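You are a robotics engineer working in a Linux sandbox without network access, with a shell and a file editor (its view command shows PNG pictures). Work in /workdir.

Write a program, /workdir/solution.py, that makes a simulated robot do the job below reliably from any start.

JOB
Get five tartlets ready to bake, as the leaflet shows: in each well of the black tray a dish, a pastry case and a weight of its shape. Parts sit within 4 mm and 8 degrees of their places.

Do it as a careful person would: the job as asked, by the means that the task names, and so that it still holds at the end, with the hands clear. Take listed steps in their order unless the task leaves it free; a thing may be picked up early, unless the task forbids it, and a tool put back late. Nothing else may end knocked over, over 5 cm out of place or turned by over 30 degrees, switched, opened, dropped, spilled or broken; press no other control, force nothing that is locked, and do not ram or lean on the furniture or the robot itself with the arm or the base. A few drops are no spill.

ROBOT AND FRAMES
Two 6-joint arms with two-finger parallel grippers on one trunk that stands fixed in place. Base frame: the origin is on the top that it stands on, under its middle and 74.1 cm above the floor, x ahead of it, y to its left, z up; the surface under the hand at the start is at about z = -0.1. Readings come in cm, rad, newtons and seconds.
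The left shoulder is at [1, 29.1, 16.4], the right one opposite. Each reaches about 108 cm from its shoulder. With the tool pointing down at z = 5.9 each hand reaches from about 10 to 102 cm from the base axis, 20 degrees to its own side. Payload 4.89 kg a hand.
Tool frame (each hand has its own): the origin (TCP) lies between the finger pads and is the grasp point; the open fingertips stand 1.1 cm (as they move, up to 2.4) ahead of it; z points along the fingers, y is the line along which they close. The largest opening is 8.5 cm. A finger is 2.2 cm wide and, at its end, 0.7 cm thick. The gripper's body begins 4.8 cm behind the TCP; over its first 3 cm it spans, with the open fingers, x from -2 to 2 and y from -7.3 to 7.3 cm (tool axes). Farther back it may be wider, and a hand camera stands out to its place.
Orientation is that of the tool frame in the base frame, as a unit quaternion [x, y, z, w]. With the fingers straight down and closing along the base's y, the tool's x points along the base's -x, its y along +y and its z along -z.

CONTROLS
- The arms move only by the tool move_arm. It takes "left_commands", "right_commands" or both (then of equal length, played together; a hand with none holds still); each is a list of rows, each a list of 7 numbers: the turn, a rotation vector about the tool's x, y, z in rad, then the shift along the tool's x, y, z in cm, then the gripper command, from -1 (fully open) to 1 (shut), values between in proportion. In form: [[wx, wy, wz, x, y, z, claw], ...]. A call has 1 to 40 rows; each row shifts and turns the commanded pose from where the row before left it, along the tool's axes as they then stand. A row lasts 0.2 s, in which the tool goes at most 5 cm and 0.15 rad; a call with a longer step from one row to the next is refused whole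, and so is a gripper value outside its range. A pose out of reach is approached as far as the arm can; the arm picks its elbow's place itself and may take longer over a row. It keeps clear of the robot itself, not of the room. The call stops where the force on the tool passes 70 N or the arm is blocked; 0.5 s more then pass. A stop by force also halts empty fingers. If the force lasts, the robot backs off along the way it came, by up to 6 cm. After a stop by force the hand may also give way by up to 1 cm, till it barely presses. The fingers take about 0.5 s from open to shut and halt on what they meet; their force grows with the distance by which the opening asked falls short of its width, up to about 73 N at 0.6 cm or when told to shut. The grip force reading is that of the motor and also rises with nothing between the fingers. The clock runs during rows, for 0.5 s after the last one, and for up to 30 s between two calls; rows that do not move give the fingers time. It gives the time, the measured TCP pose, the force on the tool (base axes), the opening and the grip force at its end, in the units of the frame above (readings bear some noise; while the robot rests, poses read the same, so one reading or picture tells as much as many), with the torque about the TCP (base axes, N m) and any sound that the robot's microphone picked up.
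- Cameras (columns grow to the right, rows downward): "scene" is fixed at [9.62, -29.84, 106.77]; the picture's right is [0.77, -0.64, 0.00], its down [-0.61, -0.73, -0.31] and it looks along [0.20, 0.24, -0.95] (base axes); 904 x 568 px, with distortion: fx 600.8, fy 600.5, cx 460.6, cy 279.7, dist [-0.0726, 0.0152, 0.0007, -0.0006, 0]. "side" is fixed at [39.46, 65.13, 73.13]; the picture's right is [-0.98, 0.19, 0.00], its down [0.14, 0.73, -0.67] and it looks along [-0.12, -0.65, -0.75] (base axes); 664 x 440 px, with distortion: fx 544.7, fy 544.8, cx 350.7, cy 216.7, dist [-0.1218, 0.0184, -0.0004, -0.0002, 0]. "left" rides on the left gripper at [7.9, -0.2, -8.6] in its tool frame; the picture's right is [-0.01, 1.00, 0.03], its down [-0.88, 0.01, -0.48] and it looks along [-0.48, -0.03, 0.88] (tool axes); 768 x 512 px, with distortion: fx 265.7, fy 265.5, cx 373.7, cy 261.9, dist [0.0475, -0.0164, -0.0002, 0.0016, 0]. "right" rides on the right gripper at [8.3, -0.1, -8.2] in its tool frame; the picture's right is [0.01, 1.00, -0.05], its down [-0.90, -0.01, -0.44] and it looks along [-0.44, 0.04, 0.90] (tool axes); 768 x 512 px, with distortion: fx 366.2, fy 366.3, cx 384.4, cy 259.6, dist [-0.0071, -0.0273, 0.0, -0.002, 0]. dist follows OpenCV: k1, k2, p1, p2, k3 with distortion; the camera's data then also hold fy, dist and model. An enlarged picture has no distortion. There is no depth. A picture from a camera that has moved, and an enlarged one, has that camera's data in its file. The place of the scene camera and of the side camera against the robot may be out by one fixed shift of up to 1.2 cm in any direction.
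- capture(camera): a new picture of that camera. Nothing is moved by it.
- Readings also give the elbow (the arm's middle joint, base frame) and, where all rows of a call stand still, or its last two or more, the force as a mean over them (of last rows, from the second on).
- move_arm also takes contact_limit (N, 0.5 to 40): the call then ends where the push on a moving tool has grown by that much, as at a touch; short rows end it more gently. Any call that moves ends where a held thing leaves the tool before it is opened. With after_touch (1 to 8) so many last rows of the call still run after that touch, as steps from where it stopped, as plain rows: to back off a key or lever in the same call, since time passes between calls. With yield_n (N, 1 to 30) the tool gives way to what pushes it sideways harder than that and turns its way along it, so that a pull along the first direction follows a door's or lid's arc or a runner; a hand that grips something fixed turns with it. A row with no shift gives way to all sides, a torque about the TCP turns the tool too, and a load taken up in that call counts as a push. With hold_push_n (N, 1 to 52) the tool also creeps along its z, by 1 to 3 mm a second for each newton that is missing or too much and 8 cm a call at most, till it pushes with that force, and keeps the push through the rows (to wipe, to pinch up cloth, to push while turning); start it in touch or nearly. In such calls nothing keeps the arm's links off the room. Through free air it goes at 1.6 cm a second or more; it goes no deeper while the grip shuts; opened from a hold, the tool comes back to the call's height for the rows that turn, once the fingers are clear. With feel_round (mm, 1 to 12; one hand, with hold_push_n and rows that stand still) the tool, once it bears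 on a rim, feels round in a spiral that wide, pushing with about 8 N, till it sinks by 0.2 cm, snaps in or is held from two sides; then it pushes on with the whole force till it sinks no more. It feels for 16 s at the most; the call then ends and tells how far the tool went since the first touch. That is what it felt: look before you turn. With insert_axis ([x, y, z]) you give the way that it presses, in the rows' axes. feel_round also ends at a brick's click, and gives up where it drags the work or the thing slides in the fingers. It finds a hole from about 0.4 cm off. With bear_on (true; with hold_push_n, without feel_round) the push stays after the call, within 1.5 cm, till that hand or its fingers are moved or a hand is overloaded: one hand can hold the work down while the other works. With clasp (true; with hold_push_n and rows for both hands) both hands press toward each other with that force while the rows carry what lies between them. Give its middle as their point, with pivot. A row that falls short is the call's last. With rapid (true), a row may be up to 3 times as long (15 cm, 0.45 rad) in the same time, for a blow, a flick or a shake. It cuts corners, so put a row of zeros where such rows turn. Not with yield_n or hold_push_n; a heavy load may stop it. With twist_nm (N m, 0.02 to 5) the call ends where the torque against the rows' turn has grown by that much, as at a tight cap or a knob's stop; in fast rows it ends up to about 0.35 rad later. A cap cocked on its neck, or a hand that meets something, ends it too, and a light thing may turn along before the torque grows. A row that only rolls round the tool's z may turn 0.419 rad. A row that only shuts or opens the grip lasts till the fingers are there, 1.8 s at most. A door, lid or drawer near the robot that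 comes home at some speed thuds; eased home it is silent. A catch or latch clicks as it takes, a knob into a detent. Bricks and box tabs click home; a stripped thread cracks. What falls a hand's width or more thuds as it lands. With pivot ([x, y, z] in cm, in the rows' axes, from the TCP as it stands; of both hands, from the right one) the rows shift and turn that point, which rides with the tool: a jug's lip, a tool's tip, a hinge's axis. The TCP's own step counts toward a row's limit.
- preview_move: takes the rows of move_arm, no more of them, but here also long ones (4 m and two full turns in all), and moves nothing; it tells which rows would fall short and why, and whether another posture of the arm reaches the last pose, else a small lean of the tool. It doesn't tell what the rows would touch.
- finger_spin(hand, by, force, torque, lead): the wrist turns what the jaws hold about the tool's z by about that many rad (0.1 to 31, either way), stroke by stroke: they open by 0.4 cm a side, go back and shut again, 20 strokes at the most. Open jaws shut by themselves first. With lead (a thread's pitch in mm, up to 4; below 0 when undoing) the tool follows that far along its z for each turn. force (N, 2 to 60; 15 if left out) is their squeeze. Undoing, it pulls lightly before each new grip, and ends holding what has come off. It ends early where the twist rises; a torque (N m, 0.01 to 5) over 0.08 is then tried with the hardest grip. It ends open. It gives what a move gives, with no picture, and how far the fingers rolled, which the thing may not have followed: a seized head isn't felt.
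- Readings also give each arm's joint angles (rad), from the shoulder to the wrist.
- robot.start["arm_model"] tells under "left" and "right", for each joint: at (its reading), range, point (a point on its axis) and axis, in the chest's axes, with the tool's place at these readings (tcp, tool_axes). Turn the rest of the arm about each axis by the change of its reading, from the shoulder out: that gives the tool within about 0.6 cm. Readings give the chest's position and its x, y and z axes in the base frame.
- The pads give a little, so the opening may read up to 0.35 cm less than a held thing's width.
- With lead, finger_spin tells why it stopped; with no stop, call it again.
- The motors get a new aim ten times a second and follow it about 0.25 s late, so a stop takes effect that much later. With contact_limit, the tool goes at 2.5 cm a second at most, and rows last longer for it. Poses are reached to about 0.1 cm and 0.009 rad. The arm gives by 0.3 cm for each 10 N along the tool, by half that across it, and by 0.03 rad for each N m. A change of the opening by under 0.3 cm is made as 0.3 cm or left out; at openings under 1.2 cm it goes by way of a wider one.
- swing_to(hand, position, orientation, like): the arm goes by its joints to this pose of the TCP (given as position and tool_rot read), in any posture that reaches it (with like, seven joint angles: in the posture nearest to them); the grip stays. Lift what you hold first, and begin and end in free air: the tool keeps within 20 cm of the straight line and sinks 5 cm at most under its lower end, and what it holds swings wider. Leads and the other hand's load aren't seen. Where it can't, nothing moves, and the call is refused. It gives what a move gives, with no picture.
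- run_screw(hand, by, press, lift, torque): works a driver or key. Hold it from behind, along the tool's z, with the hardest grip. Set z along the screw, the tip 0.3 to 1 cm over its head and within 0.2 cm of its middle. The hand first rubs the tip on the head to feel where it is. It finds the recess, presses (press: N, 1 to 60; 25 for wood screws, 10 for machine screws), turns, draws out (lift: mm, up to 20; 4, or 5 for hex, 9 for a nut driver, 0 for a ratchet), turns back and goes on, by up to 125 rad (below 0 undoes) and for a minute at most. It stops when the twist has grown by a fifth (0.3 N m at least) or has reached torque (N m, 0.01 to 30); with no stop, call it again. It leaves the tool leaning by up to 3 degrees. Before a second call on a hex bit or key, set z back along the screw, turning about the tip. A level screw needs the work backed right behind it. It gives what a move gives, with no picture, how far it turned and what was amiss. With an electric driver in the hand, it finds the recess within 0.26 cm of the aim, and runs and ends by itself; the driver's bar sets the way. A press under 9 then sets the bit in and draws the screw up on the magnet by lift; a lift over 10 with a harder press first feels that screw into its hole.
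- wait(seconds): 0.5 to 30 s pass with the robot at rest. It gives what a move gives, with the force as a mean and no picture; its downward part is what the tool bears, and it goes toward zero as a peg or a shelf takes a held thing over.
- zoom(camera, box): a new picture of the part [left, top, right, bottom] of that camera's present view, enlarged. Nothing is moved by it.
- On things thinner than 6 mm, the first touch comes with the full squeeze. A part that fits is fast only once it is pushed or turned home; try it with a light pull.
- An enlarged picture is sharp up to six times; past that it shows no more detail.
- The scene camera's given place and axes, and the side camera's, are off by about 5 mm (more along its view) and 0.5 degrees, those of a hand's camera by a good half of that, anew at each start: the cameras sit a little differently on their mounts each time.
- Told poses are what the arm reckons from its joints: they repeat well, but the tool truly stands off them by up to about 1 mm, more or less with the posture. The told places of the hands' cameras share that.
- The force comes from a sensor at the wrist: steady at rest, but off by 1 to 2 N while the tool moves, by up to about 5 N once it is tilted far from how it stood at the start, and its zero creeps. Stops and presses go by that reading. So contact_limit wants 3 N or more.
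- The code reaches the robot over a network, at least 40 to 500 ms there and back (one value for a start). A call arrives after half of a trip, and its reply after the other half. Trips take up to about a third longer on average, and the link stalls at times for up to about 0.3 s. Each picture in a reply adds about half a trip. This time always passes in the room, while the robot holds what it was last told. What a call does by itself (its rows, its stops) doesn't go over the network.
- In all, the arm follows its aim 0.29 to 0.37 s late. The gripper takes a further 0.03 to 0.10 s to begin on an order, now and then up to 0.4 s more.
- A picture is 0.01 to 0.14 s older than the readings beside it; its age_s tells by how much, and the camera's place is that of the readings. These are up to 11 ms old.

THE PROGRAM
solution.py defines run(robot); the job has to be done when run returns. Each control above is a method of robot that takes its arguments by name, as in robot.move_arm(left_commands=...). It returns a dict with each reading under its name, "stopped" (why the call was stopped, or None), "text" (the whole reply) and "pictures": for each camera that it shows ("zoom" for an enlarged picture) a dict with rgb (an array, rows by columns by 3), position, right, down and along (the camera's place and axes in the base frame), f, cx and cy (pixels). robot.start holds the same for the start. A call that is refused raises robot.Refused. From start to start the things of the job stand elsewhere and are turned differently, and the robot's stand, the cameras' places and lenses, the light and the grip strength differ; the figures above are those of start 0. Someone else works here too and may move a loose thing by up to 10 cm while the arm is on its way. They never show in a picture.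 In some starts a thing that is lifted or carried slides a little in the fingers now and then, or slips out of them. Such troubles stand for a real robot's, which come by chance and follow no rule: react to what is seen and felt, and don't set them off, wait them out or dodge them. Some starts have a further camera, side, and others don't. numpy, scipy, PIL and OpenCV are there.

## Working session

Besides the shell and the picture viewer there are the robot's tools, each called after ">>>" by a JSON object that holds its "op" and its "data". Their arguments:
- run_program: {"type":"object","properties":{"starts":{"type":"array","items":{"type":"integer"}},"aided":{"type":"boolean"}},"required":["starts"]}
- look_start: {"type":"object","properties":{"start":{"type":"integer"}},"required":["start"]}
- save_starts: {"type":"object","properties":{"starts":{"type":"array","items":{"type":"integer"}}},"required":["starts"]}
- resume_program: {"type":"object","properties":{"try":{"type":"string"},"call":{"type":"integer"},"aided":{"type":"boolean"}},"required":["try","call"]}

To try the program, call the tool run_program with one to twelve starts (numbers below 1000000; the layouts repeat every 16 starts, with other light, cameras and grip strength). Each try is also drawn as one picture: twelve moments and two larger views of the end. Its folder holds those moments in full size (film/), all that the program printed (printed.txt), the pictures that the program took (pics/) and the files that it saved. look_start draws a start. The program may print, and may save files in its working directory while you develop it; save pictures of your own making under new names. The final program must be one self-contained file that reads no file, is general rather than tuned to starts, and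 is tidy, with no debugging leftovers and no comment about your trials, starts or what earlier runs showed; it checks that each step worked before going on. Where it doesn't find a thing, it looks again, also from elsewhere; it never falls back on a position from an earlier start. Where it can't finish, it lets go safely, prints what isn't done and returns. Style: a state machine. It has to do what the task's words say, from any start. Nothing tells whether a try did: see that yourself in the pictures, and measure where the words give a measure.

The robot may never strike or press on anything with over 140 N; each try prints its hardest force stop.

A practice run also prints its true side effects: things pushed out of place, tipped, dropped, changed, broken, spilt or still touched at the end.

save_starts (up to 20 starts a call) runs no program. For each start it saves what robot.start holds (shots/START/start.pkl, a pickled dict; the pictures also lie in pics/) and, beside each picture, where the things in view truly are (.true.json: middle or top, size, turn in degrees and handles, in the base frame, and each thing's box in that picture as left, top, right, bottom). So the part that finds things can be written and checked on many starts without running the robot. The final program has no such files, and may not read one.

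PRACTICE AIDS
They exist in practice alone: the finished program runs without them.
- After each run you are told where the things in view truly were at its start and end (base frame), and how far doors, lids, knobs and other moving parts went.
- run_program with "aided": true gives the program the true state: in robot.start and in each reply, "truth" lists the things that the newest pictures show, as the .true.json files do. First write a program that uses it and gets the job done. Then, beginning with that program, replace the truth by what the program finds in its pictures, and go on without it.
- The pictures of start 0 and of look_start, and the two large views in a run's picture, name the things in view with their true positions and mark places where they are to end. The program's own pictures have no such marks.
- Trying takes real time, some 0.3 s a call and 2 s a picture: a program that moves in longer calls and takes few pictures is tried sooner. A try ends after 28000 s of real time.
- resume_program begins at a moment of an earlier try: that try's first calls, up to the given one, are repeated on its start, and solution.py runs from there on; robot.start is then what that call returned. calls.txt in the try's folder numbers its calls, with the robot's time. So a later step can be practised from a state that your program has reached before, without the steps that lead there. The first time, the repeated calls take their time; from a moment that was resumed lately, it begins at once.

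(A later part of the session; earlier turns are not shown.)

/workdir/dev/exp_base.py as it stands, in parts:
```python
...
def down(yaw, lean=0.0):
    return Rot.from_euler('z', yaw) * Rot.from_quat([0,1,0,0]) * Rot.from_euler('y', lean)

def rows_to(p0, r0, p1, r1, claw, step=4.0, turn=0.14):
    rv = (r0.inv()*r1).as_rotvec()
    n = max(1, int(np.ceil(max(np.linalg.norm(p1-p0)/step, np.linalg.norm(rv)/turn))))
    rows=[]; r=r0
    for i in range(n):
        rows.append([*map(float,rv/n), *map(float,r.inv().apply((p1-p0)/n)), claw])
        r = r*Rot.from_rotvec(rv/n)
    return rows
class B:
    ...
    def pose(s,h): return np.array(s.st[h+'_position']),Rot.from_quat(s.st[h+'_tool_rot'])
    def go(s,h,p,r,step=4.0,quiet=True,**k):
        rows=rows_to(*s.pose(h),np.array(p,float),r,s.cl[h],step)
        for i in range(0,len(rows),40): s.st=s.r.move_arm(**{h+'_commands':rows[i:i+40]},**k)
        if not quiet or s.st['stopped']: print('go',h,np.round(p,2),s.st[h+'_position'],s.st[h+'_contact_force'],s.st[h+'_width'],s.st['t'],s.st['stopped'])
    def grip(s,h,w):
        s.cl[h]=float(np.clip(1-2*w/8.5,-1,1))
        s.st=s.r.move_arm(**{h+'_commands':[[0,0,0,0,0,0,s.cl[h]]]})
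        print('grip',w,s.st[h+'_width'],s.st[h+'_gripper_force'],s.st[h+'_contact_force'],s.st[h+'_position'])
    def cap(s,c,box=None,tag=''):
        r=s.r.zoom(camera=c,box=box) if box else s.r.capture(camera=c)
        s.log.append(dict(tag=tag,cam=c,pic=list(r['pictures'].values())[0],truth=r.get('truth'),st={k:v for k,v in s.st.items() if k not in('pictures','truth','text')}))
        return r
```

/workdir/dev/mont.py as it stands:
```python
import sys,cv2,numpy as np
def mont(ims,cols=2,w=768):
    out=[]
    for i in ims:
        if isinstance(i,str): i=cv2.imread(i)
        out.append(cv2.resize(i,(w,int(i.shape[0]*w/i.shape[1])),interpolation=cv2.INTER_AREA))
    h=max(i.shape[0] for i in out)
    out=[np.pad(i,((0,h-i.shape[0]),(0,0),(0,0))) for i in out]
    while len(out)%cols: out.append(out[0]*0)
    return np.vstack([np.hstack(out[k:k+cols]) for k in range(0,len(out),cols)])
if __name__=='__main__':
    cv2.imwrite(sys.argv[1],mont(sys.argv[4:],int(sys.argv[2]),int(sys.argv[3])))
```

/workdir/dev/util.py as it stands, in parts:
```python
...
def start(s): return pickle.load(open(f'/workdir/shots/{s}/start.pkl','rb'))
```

```bash
cd /workdir; head -c 6000 runs/003_start16/printed.txt
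```

```text
grip 8.5 8.53 0.1 [0.0, -0.1, 0.1] [39.99, 29.97, 27.97]
go left [45 28  0] [44.98, 28.05, 0.95] [0.1, 0.1, 1.3] 8.53 12.0 stopped in row 19 (left hand): the force on the tool changed by as much as was asked; the commanded pose now lies on the row's line, as far along as the tool got
t: 12.0
left_position: [44.98, 28.05, 0.95]
left_tool_rot: [0.0, 1.0, 0.0, 0.0]
left_contact_force: [0.1, 0.1, 1.3]
left_torque: [-0.01, 0.01, 0.0]
left_width: 8.53
left_gripper_force: 0.4
left_joint angles: [0.014, 0.188, 0.0, 2.381, 2.569, 1.571, 0.014]
left_elbow: [14.02, 41.21, 58.1]
right_position: [40.06, -39.99, 27.97]
right_tool_rot: [0.0, 1.0, 0.0, 0.0]
right_contact_force: [0.0, -1.1, -1.0]
right_torque: [0.13, -0.01, 0.01]
right_width: 8.53
right_gripper_force: 0.0
right_joint angles: [-0.344, -0.429, 0.0, 2.073, 1.644, 1.571, -0.344]
right_elbow: [-10.4, -35.4, 55.0]
left joints allow a turn about the tool's z of: [2.967, -2.967]
chest position: [0.02, 0.01, 16.42]
chest axes: [[1.0, 0.0, 0.0], [0.0, 1.0, 0.0], [0.0, 0.0, 1.0]]
stopped in row 19 (left hand): the force on the tool changed by as much as was asked; the commanded pose now lies on the row's line, as far along as the tool got
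grip 7.0 7.05 0.1 [-0.4, 0.3, 0.0] [45.0, 28.04, 3.98]
go left [45 28  0] [45.0, 28.03, 1.51] [-0.3, 0.0, 1.3] 7.05 18.8 stopped in row 16 (left hand): the force on the tool changed by as much as was asked; the commanded pose now lies on the row's line, as far along as the tool got
grip 5.5 5.51 0.0 [0.0, 0.2, -0.1] [44.98, 27.93, 3.99]
go left [45 28  0] [45.06, 28.01, 1.87] [-0.1, 0.4, 0.8] 5.51 25.1 stopped in row 13 (left hand): the force on the tool changed by as much as was asked; the commanded pose now lies on the row's line, as far along as the tool got
grip 3.0 3.04 0.0 [-0.2, 0.2, 0.2] [44.98, 28.02, 4.01]
go left [45 28  0] [45.02, 28.02, 2.22] [-0.7, 0.2, 1.0] 3.04 31.0 stopped in row 11 (left hand): the force on the tool changed by as much as was asked; the commanded pose now lies on the row's line, as far along as the tool got
grip 1.2 1.25 0.0 [-0.4, 0.4, -0.3] [44.95, 27.94, 4.04]
go left [45 28  0] [45.01, 28.0, 2.31] [-0.2, 0.1, 0.9] 1.25 36.7 stopped in row 11 (left hand): the force on the tool changed by as much as was asked; the commanded pose now lies on the row's line, as far along as the tool got
--- round tartlet dish {'name': 'round tartlet dish', 'centre': [37.0, 16.3, 1.9], 'size': [5.9, 5.9, 2.0], 'yaw': 141.0, 'tilt': 0, 'foot_top_z': [0.9, 2.9]}
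grip 7.7 7.75 0.0 [-0.3, 0.0, -0.3] [45.02, 27.99, 10.0]
grip 5.6000000000000005 5.85 17.7 [-0.5, -0.3, 0.8] [37.04, 16.32, 3.84]
go left [37.  16.3 10. ] [36.99, 16.31, 10.01] [-0.5, 0.2, -0.3] 5.85 46.9 None
{'name': 'round tartlet dish', 'centre': [37.0, 16.3, 8.1], 'size': [5.9, 5.9, 2.0], 'yaw': 142.0, 'tilt': 0, 'foot_top_z': [7.1, 9.1]}
go left [30.28 -3.83  2.9 ] [30.36, -3.91, 3.24] [-0.1, 0.5, 0.5] 5.85 55.2 stopped in row 14 (left hand): the force on the tool changed by as much as was asked; the commanded pose now lies on the row's line, as far along as the tool got
foot at 0.3400000000000004
grip 6.9 6.92 0.0 [-0.5, 0.6, 0.2] [30.38, -3.81, 3.23]
[30.27591204 -3.82845917] {'name': 'round tartlet dish', 'centre': [30.4, -3.9, 1.3], 'size': [5.9, 5.9, 2.0], 'yaw': 146.0, 'tilt': 0, 'foot_top_z': [0.3, 2.3]}
--- square tartlet dish {'name': 'square tartlet dish', 'centre': [31.5, 32.1, 1.9], 'size': [5.5, 5.5, 2.0], 'yaw': 64.0, 'tilt': 0, 'foot_top_z': [0.9, 2.9]}
grip 7.3 7.33 0.1 [-0.4, 0.4, 0.3] [30.25, -3.87, 9.98]
grip 5.2 5.49 17.7 [-0.2, 0.2, 0.5] [31.5, 32.14, 3.87]
go left [31.5 32.1 10. ] [31.54, 32.1, 10.03] [-0.2, 0.2, -0.4] 5.49 66.5 None
{'name': 'square tartlet dish', 'centre': [31.5, 32.1, 8.1], 'size': [5.5, 5.5, 2.0], 'yaw': 64.0, 'tilt': 1, 'foot_top_z': [7.0, 9.1]}
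go left [22.2 -8.8  2.9] [22.21, -8.81, 3.26] [-0.9, 0.1, 1.0] 5.49 75.8 stopped in row 14 (left hand): the force on the tool changed by as much as was asked; the commanded pose now lies on the row's line, as far along as the tool got
foot at 0.36
grip 6.5 6.47 0.0 [-0.6, 0.2, 0.6] [22.21, -8.8, 3.26]
[22.2033025  -8.80369537] {'name': 'square tartlet dish', 'centre': [22.2, -8.8, 1.3], 'size': [5.5, 5.5, 2.0], 'yaw': 94.0, 'tilt': 0, 'foot_top_z': [0.3, 2.3]}
--- round pastry case {'name': 'round pastry case', 'centre': [38.0, -42.7, 2.1], 'size': [5.4, 5.4, 2.4], 'yaw': -34.0, 'tilt': 0, 'foot_top_z': [0.9, 3.3]}
grip 7.2 7.2 0.2 [-0.3, -1.3, -0.4] [40.06, -39.98, 27.97]
grip 5.1000000000000005 5.15 1.4 [-0.4, 0.4, 0.9] [38.05, -42.71, 4.61]
go right [ 38.  -42.7  10. ] [37.97, -42.67, 9.98] [-0.7, -0.4, -0.8] 5.15 89.1 None
{'name': 'round pastry case', 'centre': [37.9, -42.7, 7.5], 'size': [5.4, 5.4, 2.4], 'yaw': -34.0, 'tilt': 0, 'foot_top_z': [6.3, 8.7]}
go right [30.28 -3.83  4.  ] [30.34, -3.81, 4.36] [-0.5, 0.0, 0.6] 5.15 97.9 stopped in row 14 (right hand): the force on the tool changed by as much as was asked; the commanded pose now lies on the row's line, as far along as the tool got
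foot at 0.6600000000000007
grip 6.4 6.45 0.1 [-0.4, -0.5, 0.1] [30.34, -3.82, 4.36]
[30.27591204 -3.82845917] {'name': 'round pastry case', 'centre': [30.3, -3.8, 1.9], 'size': [5.4, 5.4, 2.4], 'yaw': -30.0, 'tilt': 0, 'foot_top_z': [0.7, 3.1]}
--- square pastry weight {'name': 'square pastry weight', 'centre': [43.3, -17.5, 2.8], 'size': [3.5, 3.5, 3.8], 'yaw': 154.0, 'tilt': 0, 'foot_top_z': [0.9, 4.7]}
grip 3.0 3.04 0.1 [0.0, -0.7, -1.2] [30.26, -3.79, 10.02]
grip 0.8999999999999999 1.48 27.9 [0.3, -0.1, 0.3] [43.28, -17.51, 6.06]
go right [ 43.3 -17.5  10. ] [43.32, -17.49, 10.01] [-1.1, -0.2, -1.1] 1.48 107.2 None
{'name': 'square pastry weight', 'centre': [43.3, -17.5, 6.8], 'size': [3.5, 3.5, 3.8], 'yaw': 154.0, 'tilt': 1, 'foot_top_z': [4.9, 8.7]}
go right [22.2 -8.8  5.5] [22.18, -8.8, 5.88] [-0.2, -0.3, 0.1] 1.48 115.0 stopped in row 14 (right hand): the force on the tool changed by as much as was asked; the commanded pose now lies on the row's line, 
```

```bash
cd /workdir && cat > dev/exp2.py <<'E'
def run(robot):
    b=B(robot); rng=np.random.default_rng(0); out=[]
    b.go('left',[42,30,28],down(0)); b.go('right',[42,-35,28],down(0))
    b.grip('right',6.8); b.go('right',[38,-42.7,10],down(0)); b.go('right',[38,-42.7,4.6],down(0),step=2)
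    for w in (5.35,5.0,4.65): b.grip('right',w)
    b.grip('right',6.8); b.go('right',[38,-42.7,10],down(0))
    r=down(np.radians(30),-0.3)
    b.go('right',[33,-42,12],r); b.go('right',np.array([27.7,-44.6,3.3])-r.apply([0,0,1.5]),r,step=2,quiet=False)
    for w in (4.95,4.6,4.25): b.grip('right',w)
    b.grip('right',6.8);b.go('right',[36,-42,12],r)
    for h,s in (('left',1),('right',-1)):
        b.go(h,[42,28*s,16],down(0))
    for h,s in (('left',1),('right',-1)):
        p0,r0=b.pose(h)
        for i in range(220):
            yaw=rng.uniform(-2.6,2.6); lean=rng.uniform(-0.8,0.8); r=down(yaw,lean)
            a=rng.uniform(-1.3,0.8)*s; p=np.array([6+9*np.cos(a),42*s+9*np.sin(a),rng.choice([2,3,4,8,12,20,28])])
            m=np.array([6+40*np.cos(a),42*s+40*np.sin(a),p[2]])
            rows=rows_to(p0,r0,m,r,-0.6,400,7)+rows_to(m,r,p,r,-0.6,400,7)
            t=robot.preview_move(**{h+'_commands':rows})
            out.append((h,m,p,r.as_quat(),t['text']))
            if i<4: print({k:v for k,v in t.items()})
    pickle.dump(out,open('reach.pkl','wb'))
E
cat dev/exp_base.py dev/exp2.py > solution.py
python3 -c "
import pickle,cv2,sys
sys.path.insert(0,'dev')
from mont import mont
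L=pickle.load(open('runs/003_start16/log.pkl','rb'))
cv2.imwrite('dev/a.png',mont([L[i]['pic']['rgb'][...,::-1] for i in (2,3,4,12,13,14,17,23,24)],3,512))"
```

```text
(no output)
```

View /workdir/dev/a.png

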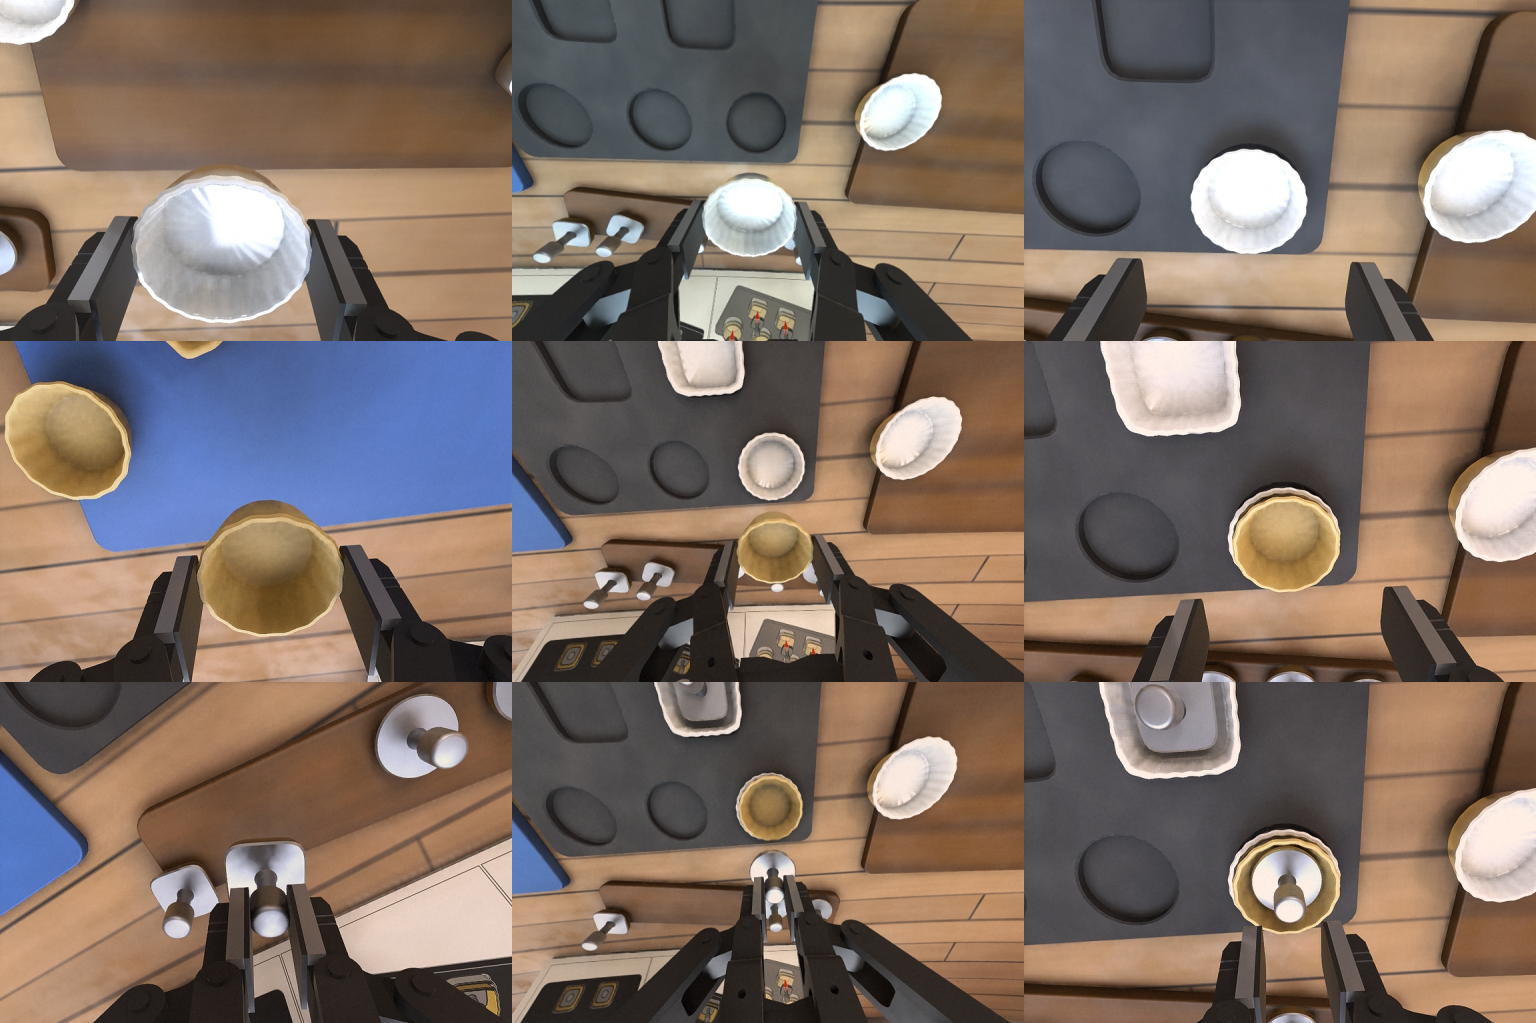

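>>> {"op": "run_program", "data": {"starts": [16]}}

```text
start 16: the program ran to its end; ended at 81 s after 459 calls; force stops 0; side effects: none; picture: runs/004_start16/film.png
truly, at the start (base frame, cm): tartlet tray middle [26.7, -12.9, 0.5], turned -86.0 degrees; round tartlet dish middle [37.0, 16.3, 1.9], turned 141.0 degrees; round pastry case middle [38.0, -42.7, 2.1], turned -34.0 degrees; round pastry weight middle [43.1, 2.1, 2.8], turned -159.0 degrees; round tartlet dish middle [23.2, 32.1, 1.9], turned 16.0 degrees; round pastry case middle [34.0, -51.2, 2.1], turned -79.0 degrees; round pastry weight middle [42.3, -8.7, 2.8], turned 99.0 degrees; round tartlet dish middle [28.2, 7.4, 1.9], turned -28.0 degrees; round pastry case middle [19.7, -35.9, 1.1], turned -172.0 degrees; round pastry weight middle [42.3, -3.2, 2.8], turned 69.0 degrees; square tartlet dish middle [31.5, 32.1, 1.9], turned 64.0 degrees; square pastry case middle [27.7, -44.6, 2.1], turned 30.0 degrees; square pastry weight middle [44.3, -23.1, 2.8], turned 172.0 degrees; square tartlet dish middle [13.3, 29.9, 0.9], turned -142.0 degrees; square pastry case middle [19.0, -44.6, 1.1], turned 97.0 degrees; square pastry weight middle [43.3, -17.5, 2.8], turned 154.0 degrees
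truly, at the end (base frame, cm): tartlet tray middle [26.7, -12.9, 0.5], turned -86.0 degrees; round tartlet dish middle [37.0, 16.3, 1.9], turned 141.0 degrees; round pastry case middle [38.0, -42.7, 2.1], turned -34.0 degrees; round pastry weight middle [43.1, 2.1, 2.8], turned -159.0 degrees; round tartlet dish middle [23.2, 32.1, 1.9], turned 16.0 degrees; round pastry case middle [34.0, -51.2, 2.1], turned -79.0 degrees; round pastry weight middle [42.3, -8.7, 2.8], turned 99.0 degrees; round tartlet dish middle [28.2, 7.4, 1.9], turned -28.0 degrees; round pastry case middle [19.7, -35.9, 1.1], turned -172.0 degrees; round pastry weight middle [42.3, -3.2, 2.8], turned 69.0 degrees; square tartlet dish middle [31.5, 32.1, 1.9], turned 64.0 degrees; square pastry case middle [27.7, -44.6, 2.1], turned 30.0 degrees; square pastry weight middle [44.3, -23.1, 2.8], turned 172.0 degrees; square tartlet dish middle [13.3, 29.9, 0.9], turned -142.0 degrees; square pastry case middle [19.0, -44.6, 1.1], turned 97.0 degrees; square pastry weight middle [43.3, -17.5, 2.8], turned 154.0 degrees
t by 12.5 cm and 0.0 rad; no clear posture reaches the last pose from here)", 'left hand would fall short': "row 2 (row 2: the arm would meet the robot's body; short by 12.5 cm and 0.0 rad; no clear posture reaches the last pose from here)", 'pictures': {}}
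{'stopped': None, 'text': "left hand would fall short: row 2 (row 2: the arm would meet the robot's body; short by 13.7 cm and 0.0 rad; no clear posture reaches the last pose from here)", 'left hand would fall short': "row 2 (row 2: the arm would meet the robot's body; short by 13.7 cm and 0.0 rad; no clear posture reaches the last pose from here)", 'pictures': {}}
{'stopped': None, 'text': "left hand would fall short: row 2 (row 2: the arm would meet the robot's body; short by 4.6 cm and 0.0 rad; no clear posture reaches the last pose from here)", 'left hand would fall short': "row 2 (row 2: the arm would meet the robot's body; short by 4.6 cm and 0.0 rad; no clear posture reaches the last pose from here)", 'pictures': {}}
{'stopped': None, 'text': "right hand would fall short: row 2 (row 2: the arm would meet the robot's body; short by 12.3 cm and 0.0 rad; no clear posture reaches the last pose from here)", 'right hand would fall short': "row 2 (row 2: the arm would meet the robot's body; short by 12.3 cm and 0.0 rad; no clear posture reaches the last pose from here)", 'pictures': {}}
{'stopped': None, 'text': "right hand would fall short: row 2 (row 2: the arm would meet the robot's body; short by 20.5 cm and 0.0 rad; no clear posture reaches the last pose from here)", 'right hand would fall short': "row 2 (row 2: the arm would meet the robot's body; short by 20.5 cm and 0.0 rad; no clear posture reaches the last pose from here)", 'pictures': {}}
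{'stopped': None, 'text': 'right hand would fall short: row 1, 2 (row 1: joint 6 at its end (1 is at the shoulder); short by 0.8 cm and 0.087 rad; no clear posture reaches the last pose from here)', 'right hand would fall short': 'row 1, 2 (row 1: joint 6 at its end (1 is at the shoulder); short by 0.8 cm and 0.087 rad; no clear posture reaches the last pose from here)', 'pictures': {}}
{'stopped': None, 'text': "right hand would fall short: row 1, 2 (row 1: the arm would meet the robot's body; short by 5.1 cm and 0.646 rad; no clear posture reaches the last pose from here)", 'right hand would fall short': "row 1, 2 (row 1: the arm would meet the robot's body; short by 5.1 cm and 0.646 rad; no clear posture reaches the last pose from here)", 'pictures': {}}
```

```bash
cd /workdir; head -11 runs/004_start16/printed.txt | cut -c1-200; cat > dev/k0.py <<'E'
import numpy as np
from scipy.spatial.transform import Rotation as Rot
Z=np.array([0,0,1.])
def ik(s,p,R):
    B=np.array([6,-42*s,16.4]); tz=R[:,2]; W=p-24.2*tz; d=W-B
    rho=np.hypot(*d[:2]); phi=np.arctan2(d[1],d[0])-s*np.arcsin(13.4/rho)
    e=np.array([np.cos(phi),np.sin(phi),0]); n=s*np.array([-e[1],e[0],0])
    a=-s*np.cross(n,tz); a/=np.linalg.norm(a)
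    w1=W-10*a; r=(w1-B)@e; h=w1[2]-16.4; D=np.hypot(r,h)
    q3=np.arccos(np.clip((D*D-42.5**2-39.2**2)/(2*42.5*39.2),-1,1))
    q2=np.arctan2(r,h)-np.arctan2(39.2*np.sin(q3),42.5+39.2*np.cos(q3))
    q4=np.arctan2(a[2],a@e)+q2+q3
    q6=s*np.arctan2(np.cross(a,-R[:,0])@tz,-a@R[:,0])
    sh=B+13.8*n; u=np.sin(q2)*e+np.cos(q2)*Z; el=sh+42.5*u
    C=dict(base=(B-10*Z,B+2*Z,6),sh=(B+3.8*n,B+15.8*n,6),up=(sh,sh+40*u,5),fore=(el-13.1*n,w1-12.7*n,3.8),
      w1=(w1-14.7*n,w1-0.7*n,4),w2=(w1-a,W+a,4),w3=(W-2*tz,W+6*tz,4),grip=(p-14*tz,p-8*tz,4),
      fing=(p-5*tz-5*R[:,1],p-5*tz+5*R[:,1],2),tip=(p-3.5*R[:,1],p+3.5*R[:,1],1.2),cam=(p+R@[8,0,-8.5],p+R@[8.1,0,-8.6],2))
    return np.array([s*phi,q2,q3,q4,np.arccos(-n@tz),q6]),C
def dist(A,B):
    t=np.linspace(0,1,40)[:,None]; a=A[0]+t*(A[1]-A[0]); b=B[0]+t*(B[1]-B[0])
    return np.linalg.norm(a[:,None]-b,axis=2).min()-A[2]-B[2]
if __name__=='__main__':
    import pickle,re,collections
    print(ik(-1,np.array([44.98,28.05,.95]),Rot.from_quat([0,1,0,0]).as_matrix())[0],ik(1,np.array([40.06,-39.99,27.97]),Rot.from_quat([0,1,0,0]).as_matrix())[0])
    O=pickle.load(open('/workdir/runs/004_start16/reach.pkl','rb')); G=collections.defaultdict(list); cnt=collections.Counter()
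    for h,m,p,q,t in O:
        g=re.search(r'\(row (\d): (.*?); short by ([\d.]+) cm and ([\d.]+)',t)
        if not g: cnt[t]+=1; continue
        cnt[(g[1],g[2])]+=1
        if g[1]!='2': continue
        x=p+(m-p)/np.linalg.norm(m-p)*float(g[3]); s=1 if h=='right' else -1
        Q,C=ik(s,x,Rot.from_quat(q).as_matrix())
        D={(a,b):dist(C[a],C[b]) for a in ('base','sh','up') for b in ('w1','w2','w3','grip','fing','tip','cam')}
        D.update({('fore',b):dist(C['fore'],C[b]) for b in ('grip','fing','tip','cam')})
        k=min(D,key=D.get)
        G[(g[2][:28],k if 'meet' in g[2] else '')].append(round(float(D[k]),1) if 'meet' in g[2] else tuple(Q[[1,2,3,5]].round(2).tolist()))
    print(cnt)
    for k,v in G.items(): print(k,sorted(v)[:60])
E
python3 dev/k0.py
```

```text
grip 6.8 6.81 0.0 [-0.4, -0.6, -0.4] [41.98, -34.93, 28.02]
grip 5.35 5.41 0.0 [-0.2, 0.0, -0.1] [38.02, -42.71, 4.59]
grip 5.0 5.04 1.2 [-0.3, -0.1, 0.7] [38.03, -42.71, 4.62]
grip 4.65 4.76 2.2 [-0.5, 0.0, 0.1] [38.02, -42.71, 4.58]
grip 6.8 6.81 0.1 [-0.7, 0.3, 0.1] [38.02, -42.71, 4.57]
go right [ 27.32 -44.82   4.73] [31.43, -42.74, 10.02] [1.3, 0.8, -0.9] 6.81 18.1 None
grip 4.95 4.99 0.1 [0.7, 1.0, -0.7] [31.44, -42.73, 10.0]
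grip 4.6 4.6 0.1 [1.2, 0.6, -0.6] [31.44, -42.73, 10.0]
grip 4.25 4.32 0.0 [0.7, 0.4, -0.4] [31.44, -42.73, 9.99]
grip 6.8 6.81 0.1 [1.2, 0.5, -0.4] [31.44, -42.73, 9.99]
{'stopped': None, 'text': "left hand would fall short: row 2 (row 2: the arm would meet the robot's body; short by 12.9 cm and 0.0 rad; no clear posture reaches the last pose from here)", 'left hand w
[0.01407482 0.18936133 2.38165388 2.57101521 1.57079633 0.01407482] [-0.34466405 -0.43001836  2.07385715  1.64383878  1.57079633 -0.34466405]
Counter({('2', "the arm would meet the robot's body"): 365, ('2', 'joint 6 at its end (1 is at the shoulder)'): 20, 'every row is in reach': 19, ('1', 'joint 6 at its end (1 is at the shoulder)'): 18, ('2', "the arm can't take that pose from this posture"): 9, ('1', "the arm would meet the robot's body"): 9})
('the arm would meet the robot', ('up', 'w2')) [3.6, 3.6, 3.7, 3.7, 3.7, 3.7, 3.7, 3.8, 3.8, 3.8, 3.8, 3.8, 3.8, 3.8, 3.8, 3.8, 3.8, 3.8, 3.8, 3.8, 3.9, 3.9, 3.9, 3.9, 3.9, 3.9, 3.9, 3.9, 3.9, 4.0, 4.0, 4.0, 4.0, 4.0, 4.0, 4.0, 4.0, 4.0, 4.0, 4.1, 4.1, 4.1, 4.1, 4.1, 4.1, 4.1, 4.1, 4.1, 4.2, 4.2, 4.2, 4.2, 4.2, 4.2, 4.2, 4.2, 4.3, 4.3, 4.3, 4.3]
('the arm would meet the robot', ('sh', 'cam')) [0.2, 0.2, 0.2, 0.4, 0.7, 0.8, 0.8, 0.9, 1.0, 1.0, 1.0, 1.0, 1.0, 1.1, 1.2, 1.2, 1.2, 1.3, 1.4, 1.4, 1.4, 1.4, 1.5, 1.5, 1.5, 1.5, 1.5, 1.5, 1.6, 1.6, 1.6, 1.6, 1.7, 1.7, 1.7, 1.7, 1.8, 1.8, 1.9, 1.9, 1.9, 1.9, 1.9, 1.9, 2.0, 2.0, 2.1, 2.1, 2.1, 2.1, 2.2, 2.2, 2.2, 2.3, 2.3, 2.4, 2.5, 2.5, 2.5, 2.5]
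('the arm would meet the robot', ('base', 'tip')) [2.9, 2.9, 3.1, 3.7, 4.6, 4.6, 4.9, 5.2, 7.4]
('the arm would meet the robot', ('sh', 'w2')) [3.7, 4.0, 4.2, 4.2, 4.3]
('the arm would meet the robot', ('sh', 'fing')) [1.2, 1.5, 1.8, 1.9, 2.2, 2.2, 2.2, 2.2, 2.4, 2.4, 2.5, 2.6, 2.7, 2.7, 2.7, 2.8, 2.9, 2.9, 2.9, 2.9, 3.0, 3.0, 3.0, 3.0, 3.0, 3.1, 3.1, 3.1, 3.2, 3.3, 3.3, 3.3, 3.3, 3.3, 3.3, 3.3, 3.3, 3.3, 3.3, 3.4, 3.5, 3.5, 3.5, 3.5, 3.6, 3.6, 3.6, 3.6, 3.6, 3.6, 3.6, 3.6, 3.7, 3.7, 3.7, 3.8, 3.8, 3.9, 3.9, 3.9]
('the arm would meet the robot', ('base', 'w1')) [3.7, 3.7, 3.8, 3.8, 3.8, 3.8, 3.8, 3.8, 3.8, 3.8, 3.8, 3.8, 3.9, 3.9, 3.9, 3.9, 3.9, 3.9, 3.9, 3.9, 3.9, 3.9, 3.9, 4.0, 4.0, 4.0, 4.0, 4.0, 4.0, 4.0, 4.0, 4.0, 4.0, 4.0, 4.0, 4.0, 4.0, 4.0, 4.0, 4.0, 4.0, 4.0, 4.0, 4.0, 4.0, 4.0, 4.0, 4.0, 4.0, 4.0, 4.1, 4.1, 4.1, 4.1, 4.1, 4.1, 4.1, 4.1, 4.1, 4.1]
("the arm can't take that pose", '') [(-1.22, 2.22, 0.98, -1.44), (-1.14, 2.18, 0.78, -2.98), (nan, nan, nan, nan), (-1.27, 2.24, 1.06, -0.94), (nan, nan, nan, nan), (-1.4, 2.56, 1.51, 0.35), (-1.25, 2.28, 1.21, -0.38), (-1.24, 2.26, 1.09, -1.22), (-1.22, 2.2, 0.9, -1.02)]
('the arm would meet the robot', ('sh', 'tip')) [1.6, 1.7, 1.9, 2.0, 2.1, 2.5, 2.5, 2.6, 2.6, 2.7, 2.8, 2.9, 2.9, 2.9, 2.9, 2.9, 3.0, 3.0, 3.1, 3.1, 3.2, 3.2, 3.2, 3.2, 3.3, 3.3, 3.4, 3.4, 3.5, 3.6, 3.6, 3.7, 3.8, 3.8, 3.8, 3.9, 3.9, 5.0, 5.0, 5.2, 6.0, 6.1, 6.2, 6.8, 8.2, 8.8, 9.2, 9.5, 9.9, 10.9, 11.4]
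('the arm would meet the robot', ('fore', 'grip')) [7.3, 11.0, 11.1, 11.7, 12.0]
('joint 6 at its end (1 is at ', '') [(-1.26, 2.2, 0.91, 3.13), (-1.08, 2.18, 0.63, -3.09), (-1.07, 2.2, 0.97, -3.08), (-0.93, 2.18, 0.75, -3.07), (-0.84, 2.58, 1.44, -3.07), (-0.83, 2.64, 2.33, -3.07), (-0.79, 2.16, 1.02, -3.07), (-0.74, 2.2, 1.45, -3.07), (-0.74, 2.33, 1.95, -3.08), (-0.65, 2.53, 1.48, -3.07), (-0.47, 2.09, 0.85, -3.05), (-0.41, 2.59, 1.49, -3.06), (-0.27, 2.46, 2.34, -3.07), (-0.24, 2.13, 1.72, -3.07), (-0.19, 2.48, 1.52, -3.07), (-0.17, 2.41, 1.86, -3.07), (-0.09, 2.34, 1.95, -3.07), (-0.08, 2.57, 2.84, -3.07), (-0.02, 2.58, 1.78, -3.06), (0.16, 2.1, 1.64, -3.07)]
('the arm would meet the robot', ('base', 'fing')) [2.2, 3.1, 3.8]
('the arm would meet the robot', ('up', 'tip')) [1.6, 1.9, 2.8, 3.4, 3.5, 3.5]
('the arm would meet the robot', ('sh', 'grip')) [3.7, 4.2, 4.5, 4.8]
('the arm would meet the robot', ('base', 'cam')) [2.8]
('the arm would meet the robot', ('fore', 'cam')) [4.1]/workdir/dev/k0.py:6: RuntimeWarning: invalid value encountered in arcsin
  rho=np.hypot(*d[:2]); phi=np.arctan2(d[1],d[0])-s*np.arcsin(13.4/rho)
```

```bash
cd /workdir && cat > dev/k1.py <<'E'
from k0 import *
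import pickle,re
np.set_printoptions(precision=1,suppress=True,linewidth=200)
O=pickle.load(open('/workdir/runs/004_start16/reach.pkl','rb'))
for h,m,p,q,t in O:
    g=re.search(r'\(row (\d): (.*?); short by ([\d.]+) cm and ([\d.]+)',t)
    if not g or g[1]!='2' or 'meet' not in g[2]: continue
    x=p+(m-p)/np.linalg.norm(m-p)*float(g[3]); s=1 if h=='right' else -1
    R=Rot.from_quat(q).as_matrix()
    Q,C=ik(s,x,R)
    D={(a,b):dist(C[a],C[b]) for a in ('base','sh','up') for b in ('w1','w2','w3','grip','fing','tip','cam')}
    D.update({('fore',b):dist(C['fore'],C[b]) for b in ('grip','fing','tip','cam')})
    k=min(D,key=D.get)
    if D[k]>5.5: print(h,k,round(D[k],1),g[4],'tcp',x,'cam',C['cam'][0],'W',C['w2'][1],'sh',C['sh'][1],'el',C['up'][1],Q)
E
cd dev; python3 k1.py 2>/dev/null
```

```text
left ('fore', 'grip') 12.0 0.0 tcp [32.9 45.  28. ] cam [23.5 40.8 33.5] W [26.6 42.5 51.3] sh [16.6 30.3 16.4] el [-8.3 10.6 40.9] [-0.7 -0.9  2.3  1.7  1.7 -0.3]
left ('sh', 'tip') 11.4 0.0 tcp [28.7 42.1 28. ] cam [19.7 42.1 35.5] W [26.5 42.7 52.1] sh [16.7 30.4 16.4] el [-7.9 10.4 40.9] [-0.7 -0.9  2.3  1.4  1.7 -0.7]
left ('base', 'w1') 7.4 0.0 tcp [37.7 31.  20. ] cam [38.1 30.8 31.7] W [25.1 40.1 38.5] sh [15.9 29.7 16.4] el [-11.7  10.   37.7] [-0.7 -1.   2.7  1.9  2.2  2. ]
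left ('sh', 'tip') 6.0 0.0 tcp [16.7 44.1 28. ] cam [12.8 46.  38.8] W [25.5 40.9 50.4] sh [16.2 29.9 16.4] el [-9.8 10.5 39.9] [-0.7 -0.9  2.2  1.1  1.2 -1.1]
left ('fore', 'grip') 7.3 0.0 tcp [17.1 52.1 28. ] cam [25.2 44.3 30.9] W [27.1 43.9 48.5] sh [17.1 30.7 16.4] el [-6.7 10.1 41.2] [-0.8 -0.9  2.3  1.4  1.   1.6]
left ('sh', 'tip') 6.1 0.0 tcp [20.9 35.8 28. ] cam [27.1 43.4 34.3] W [25.3 41.1 51.2] sh [16.4 30.1 16.4] el [-9.1 10.6 40.4] [-0.7 -0.9  2.2  1.   1.6 -3. ]
left ('sh', 'tip') 6.8 0.0 tcp [19.3 48.9 28. ] cam [12.9 47.2 37.6] W [23.1 50.9 51.8] sh [21.  37.  16.4] el [ 8.8  6.8 39.7] [-1.2 -0.9  2.2  1.2  1.4 -1. ]
left ('sh', 'fing') 8.1 0.0 tcp [21.6 54.7 20. ] cam [19.7 59.2 30.6] W [25.1 48.4 43.1] sh [19.7 34.2 16.4] el [ 1.7  6.6 39.1] [-1.1 -1.   2.5  1.8  1.3 -2.3]
left ('sh', 'fing') 9.1 0.0 tcp [26.8 46.2 20. ] cam [28.3 51.4 30.3] W [25.6 40.6 43.5] sh [15.9 29.7 16.4] el [-11.3  10.3  38.4] [-0.7 -1.   2.5  1.8  1.4 -2.6]
left ('sh', 'tip') 8.2 0.0 tcp [23.  41.4 28. ] cam [23.1 48.3 37.4] W [23.7 39.  52.1] sh [15.9 29.7 16.4] el [-11.9  10.   37.4] [-0.7 -1.   2.3  1.3  1.5 -2.3]
left ('sh', 'tip') 9.9 0.0 tcp [23.5 49.6 28. ] cam [23.5 41.3 36.3] W [23.9 49.8 52.2] sh [20.5 35.8 16.4] el [ 5.9  6.7 39.8] [-1.2 -0.9  2.2  1.3  1.6  0.4]
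left ('sh', 'tip') 9.2 0.0 tcp [30.9 38.1 28. ] cam [24.  45.7 33.6] W [26.5 44.4 51. ] sh [17.6 31.2 16.4] el [-5.3  9.5 41. ] [-0.8 -0.9  2.3  1.3  1.9 -1.7]
left ('sh', 'fing') 6.1 0.0 tcp [32.8 50.  20. ] cam [22.2 52.  24.2] W [22.9 52.8 41.9] sh [21.2 37.8 16.4] el [10.5  6.4 38.8] [-1.3 -1.   2.5  1.6  2.  -1.5]
right ('sh', 'fing') 7.7 0.0 tcp [ 35.5 -41.4  20. ] cam [ 25.8 -46.5  24. ] W [ 26.4 -47.3  41.7] sh [ 18.8 -32.7  16.4] el [-1.5 -8.1 40.5] [-0.9 -0.9  2.5  1.7  2.  -1.4]
right ('fore', 'grip') 11.1 0.0 tcp [ 26.6 -45.8  28. ] cam [ 29.5 -52.5  37.1] W [ 26.4 -44.8  52.2] sh [ 17.8 -31.5  16.4] el [-4.7 -9.3 41. ] [-0.8 -0.9  2.3  1.4  1.5 -2.8]
right ('base', 'tip') 7.4 0.0 tcp [ 19.4 -47.5  28. ] cam [ 25.  -38.3  32.6] W [ 25.3 -39.8  50.2] sh [ 15.6 -29.4  16.4] el [-11.9 -11.   39. ] [-0.6 -1.   2.3  1.4  1.2  1.5]
right ('sh', 'cam') 7.5 0.0 tcp [ 37.4 -43.5  20. ] cam [ 26.6 -47.3  22.5] W [ 24.9 -48.9  40. ] sh [ 19.9 -34.6  16.4] el [ 2.6 -6.3 38.9] [-1.1 -1.   2.6  1.7  2.2 -1.4]
right ('sh', 'tip') 10.9 0.0 tcp [ 33.8 -38.4  28. ] cam [ 25.3 -45.1  32.3] W [ 26.3 -45.5  49.9] sh [ 18.2 -31.9  16.4] el [-3.6 -8.7 40.7] [-0.9 -0.9  2.3  1.4  2.  -1.5]
right ('fore', 'grip') 11.7 0.0 tcp [ 28.  -52.1  28. ] cam [ 21.4 -44.7  34.2] W [ 24.4 -48.4  51.7] sh [ 20.  -34.7  16.4] el [ 3.2 -6.5 39.3] [-1.1 -1.   2.3  1.6  1.6 -0.2]
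right ('sh', 'cam') 10.7 0.0 tcp [ 36.5 -38.6  28. ] cam [ 25.1 -37.6  30.2] W [ 23.  -37.9  48.1] sh [ 15.4 -29.3  16.4] el [-13.8 -10.2  36.1] [-0.6 -1.1  2.5  2.   1.9 -0.5]
right ('sh', 'fing') 6.1 0.0 tcp [ 22.7 -47.5  20. ] cam [ 19.8 -51.8  30.5] W [ 27.4 -42.3  43.2] sh [ 16.  -29.8  16.4] el [ -9.5 -11.3  41. ] [-0.7 -0.9  2.5  1.6  1.3 -1.7]
right ('sh', 'tip') 6.2 0.0 tcp [ 19.9 -39.6  28. ] cam [ 18.3 -46.1  37.6] W [ 21.6 -36.7  52. ] sh [ 15.2 -29.2  16.4] el [-14.6 -10.1  35. ] [-0.6 -1.1  2.3  1.2  1.4 -2. ]
right ('sh', 'tip') 9.5 0.0 tcp [ 28.9 -29.7  28. ] cam [ 31.8 -27.7  39.1] W [ 20.9 -36.2  49.9] sh [ 15.2 -29.2  16.4] el [-15.6  -9.6  32.9] [-0.6 -1.1  2.3  1.4  2.   2. ]
right ('base', 'w1') 7.1 0.0 tcp [ 27.6 -61.5  20. ] cam [ 23.8 -50.8  22.8] W [ 23.5 -49.9  40.8] sh [ 20.7 -36.2  16.4] el [ 7.1 -7.1 40.3] [-1.2 -0.9  2.7  2.3  1.6  0. ]
right ('sh', 'cam') 5.6 0.0 tcp [ 28.4 -40.6  20. ] cam [ 19.6 -37.9  27.2] W [ 25.7 -40.1  44.1] sh [ 15.5 -29.4  16.4] el [-12.2 -10.8  38.5] [-0.6 -1.   2.5  1.6  1.6 -0.3]
right ('sh', 'tip') 8.8 0.0 tcp [ 29.2 -40.4  28. ] cam [ 22.4 -47.2  34.6] W [ 26.3 -44.7  51.7] sh [ 17.8 -31.5  16.4] el [-4.6 -9.2 40.9] [-0.8 -0.9  2.2  1.3  1.8 -1.6]
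right ('fore', 'grip') 11.0 0.0 tcp [ 32.  -50.9  28. ] cam [ 25.4 -42.4  32.7] W [ 26.8 -44.   50.6] sh [ 17.3 -30.9  16.4] el [ -6.1 -10.1  41.4] [-0.8 -0.9  2.4  1.9  1.5  0.1]
```

View /workdir/runs/003_start16/film.png

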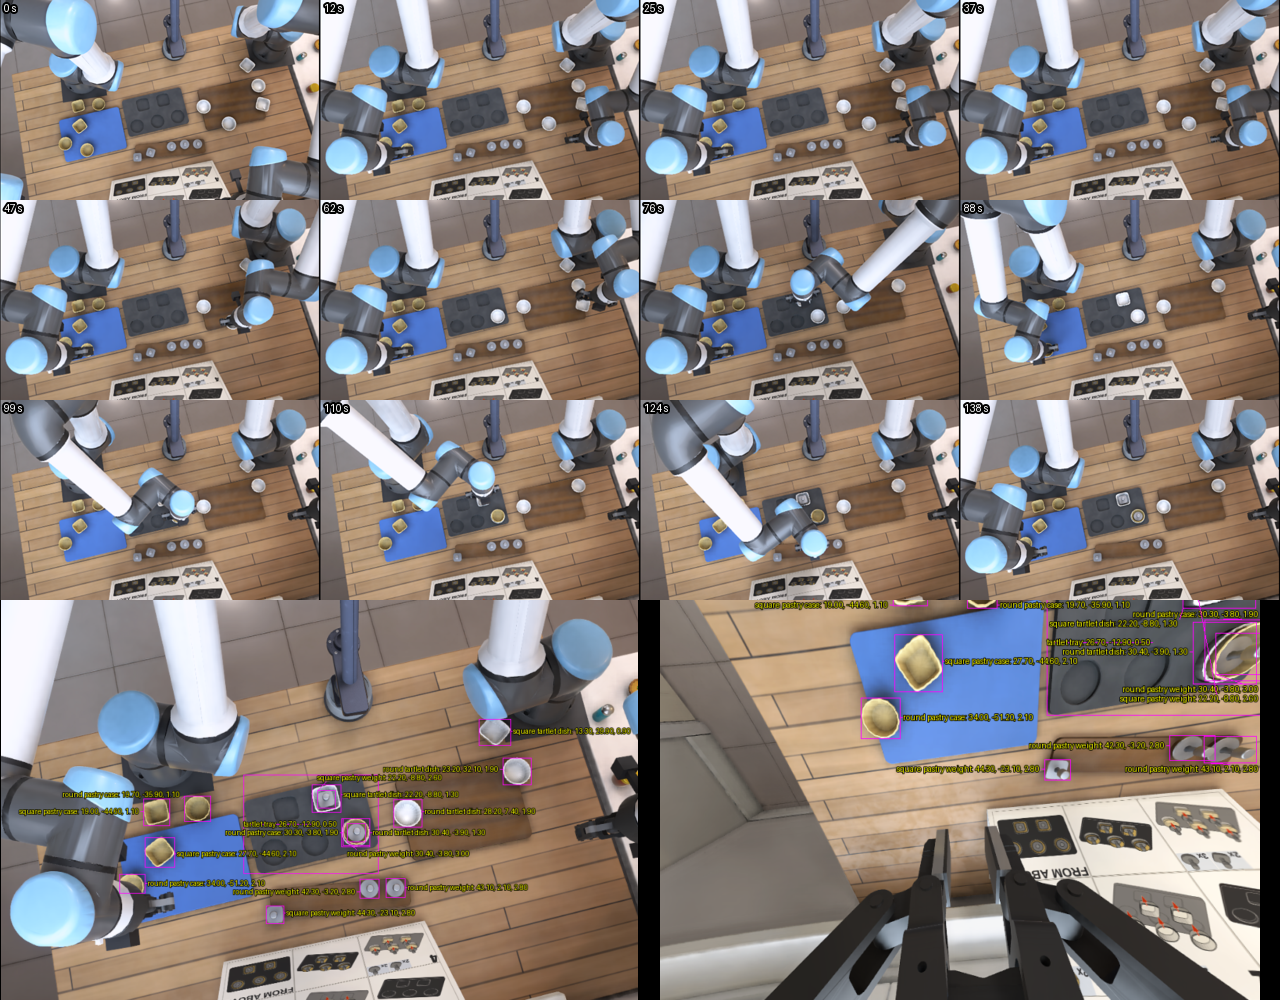

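```bash
cd /workdir && cat > dev/exp3.py <<'E'
def run(robot):
    b=B(robot); rng=np.random.default_rng(int(robot.start['left_position'][0]*100)); out=[]
    b.go('left',[45,38,32],down(0)); b.go('right',[45,-38,32],down(0))
    def probe(h,m,p,r,tag,cl):
        p0,r0=b.pose(h)
        first=rows_to(p0,r0,m,r,cl,400,7)
        t=robot.preview_move(**{h+'_commands':first+rows_to(m,r,p,r,cl,400,7)})['text']
        o='left' if h=='right' else 'right'
        out.append(dict(h=h,m=m,p=p,q=r.as_quat(),t=t,tag=tag,cl=cl,w=b.st[h+'_width'],other=(b.st[o+'_position'],b.st[o+'_tool_rot'])))
    for h,o,s in (('left','right',1),('right','left',-1)):
        for p,y in (([32,-30*s,45],0.0),([17,-22*s,55],0.5*s),([2,-21*s,55],1.1*s)):
            b.go(o,p,down(y),quiet=False)
        print(b.st[o+'_joint angles'])
        b.cap('scene')
        b.go(h,[42,20*s,16],down(-0.2*s))
        for i in range(500):
            if i==250: b.grip(h,6.5)
            yaw=rng.uniform(-2.8,2.8); lean=rng.uniform(-0.9,0.9)
            a=rng.uniform(-1.3,0.8)*s; r=down(yaw,lean); p=np.array([6+7*np.cos(a),42*s+7*np.sin(a),rng.choice([2,3,3,4,4,6,9,14])])
            m=np.array([6+36*np.cos(a),42*s+36*np.sin(a),p[2]])
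            probe(h,m,p,r,'own',rng.choice([-1,0]))
        b.go(h,[35,0,16],down(-0.7*s))
        for i in range(200):
            r=down(rng.uniform(-2.8,2.8)-0.7*s,rng.uniform(-0.6,0.6)); z=rng.choice([2,3,4,6,9,14,25])
            probe(h,np.array([30,rng.uniform(-20,10)*s,z]),np.array([0,rng.uniform(-15,15),z]),r,'mid',-0.5)
        b.go(h,[35,-15*s,16],down(-0.9*s))
        for i in range(400):
            r=down(rng.uniform(-2.8,2.8)-0.9*s,rng.uniform(-0.7,0.7)); z=rng.choice([2,3,4,6,9,14])
            probe(h,np.array([35,rng.uniform(-40,-15)*s,z]),np.array([6,rng.uniform(-55,-20)*s,z]),r,'far',-0.5)
        b.go(h,[45,38*s,32],down(0))
        for p,y in (([17,-22*s,55],0.5*s),([32,-30*s,45],0.0),([45,-38*s,32],0)):
            b.go(o,p,down(y),quiet=False)
    pickle.dump(out,open('reach.pkl','wb'))
E
cat dev/exp_base.py dev/exp3.py > solution.py
```

```text
(no output)
```

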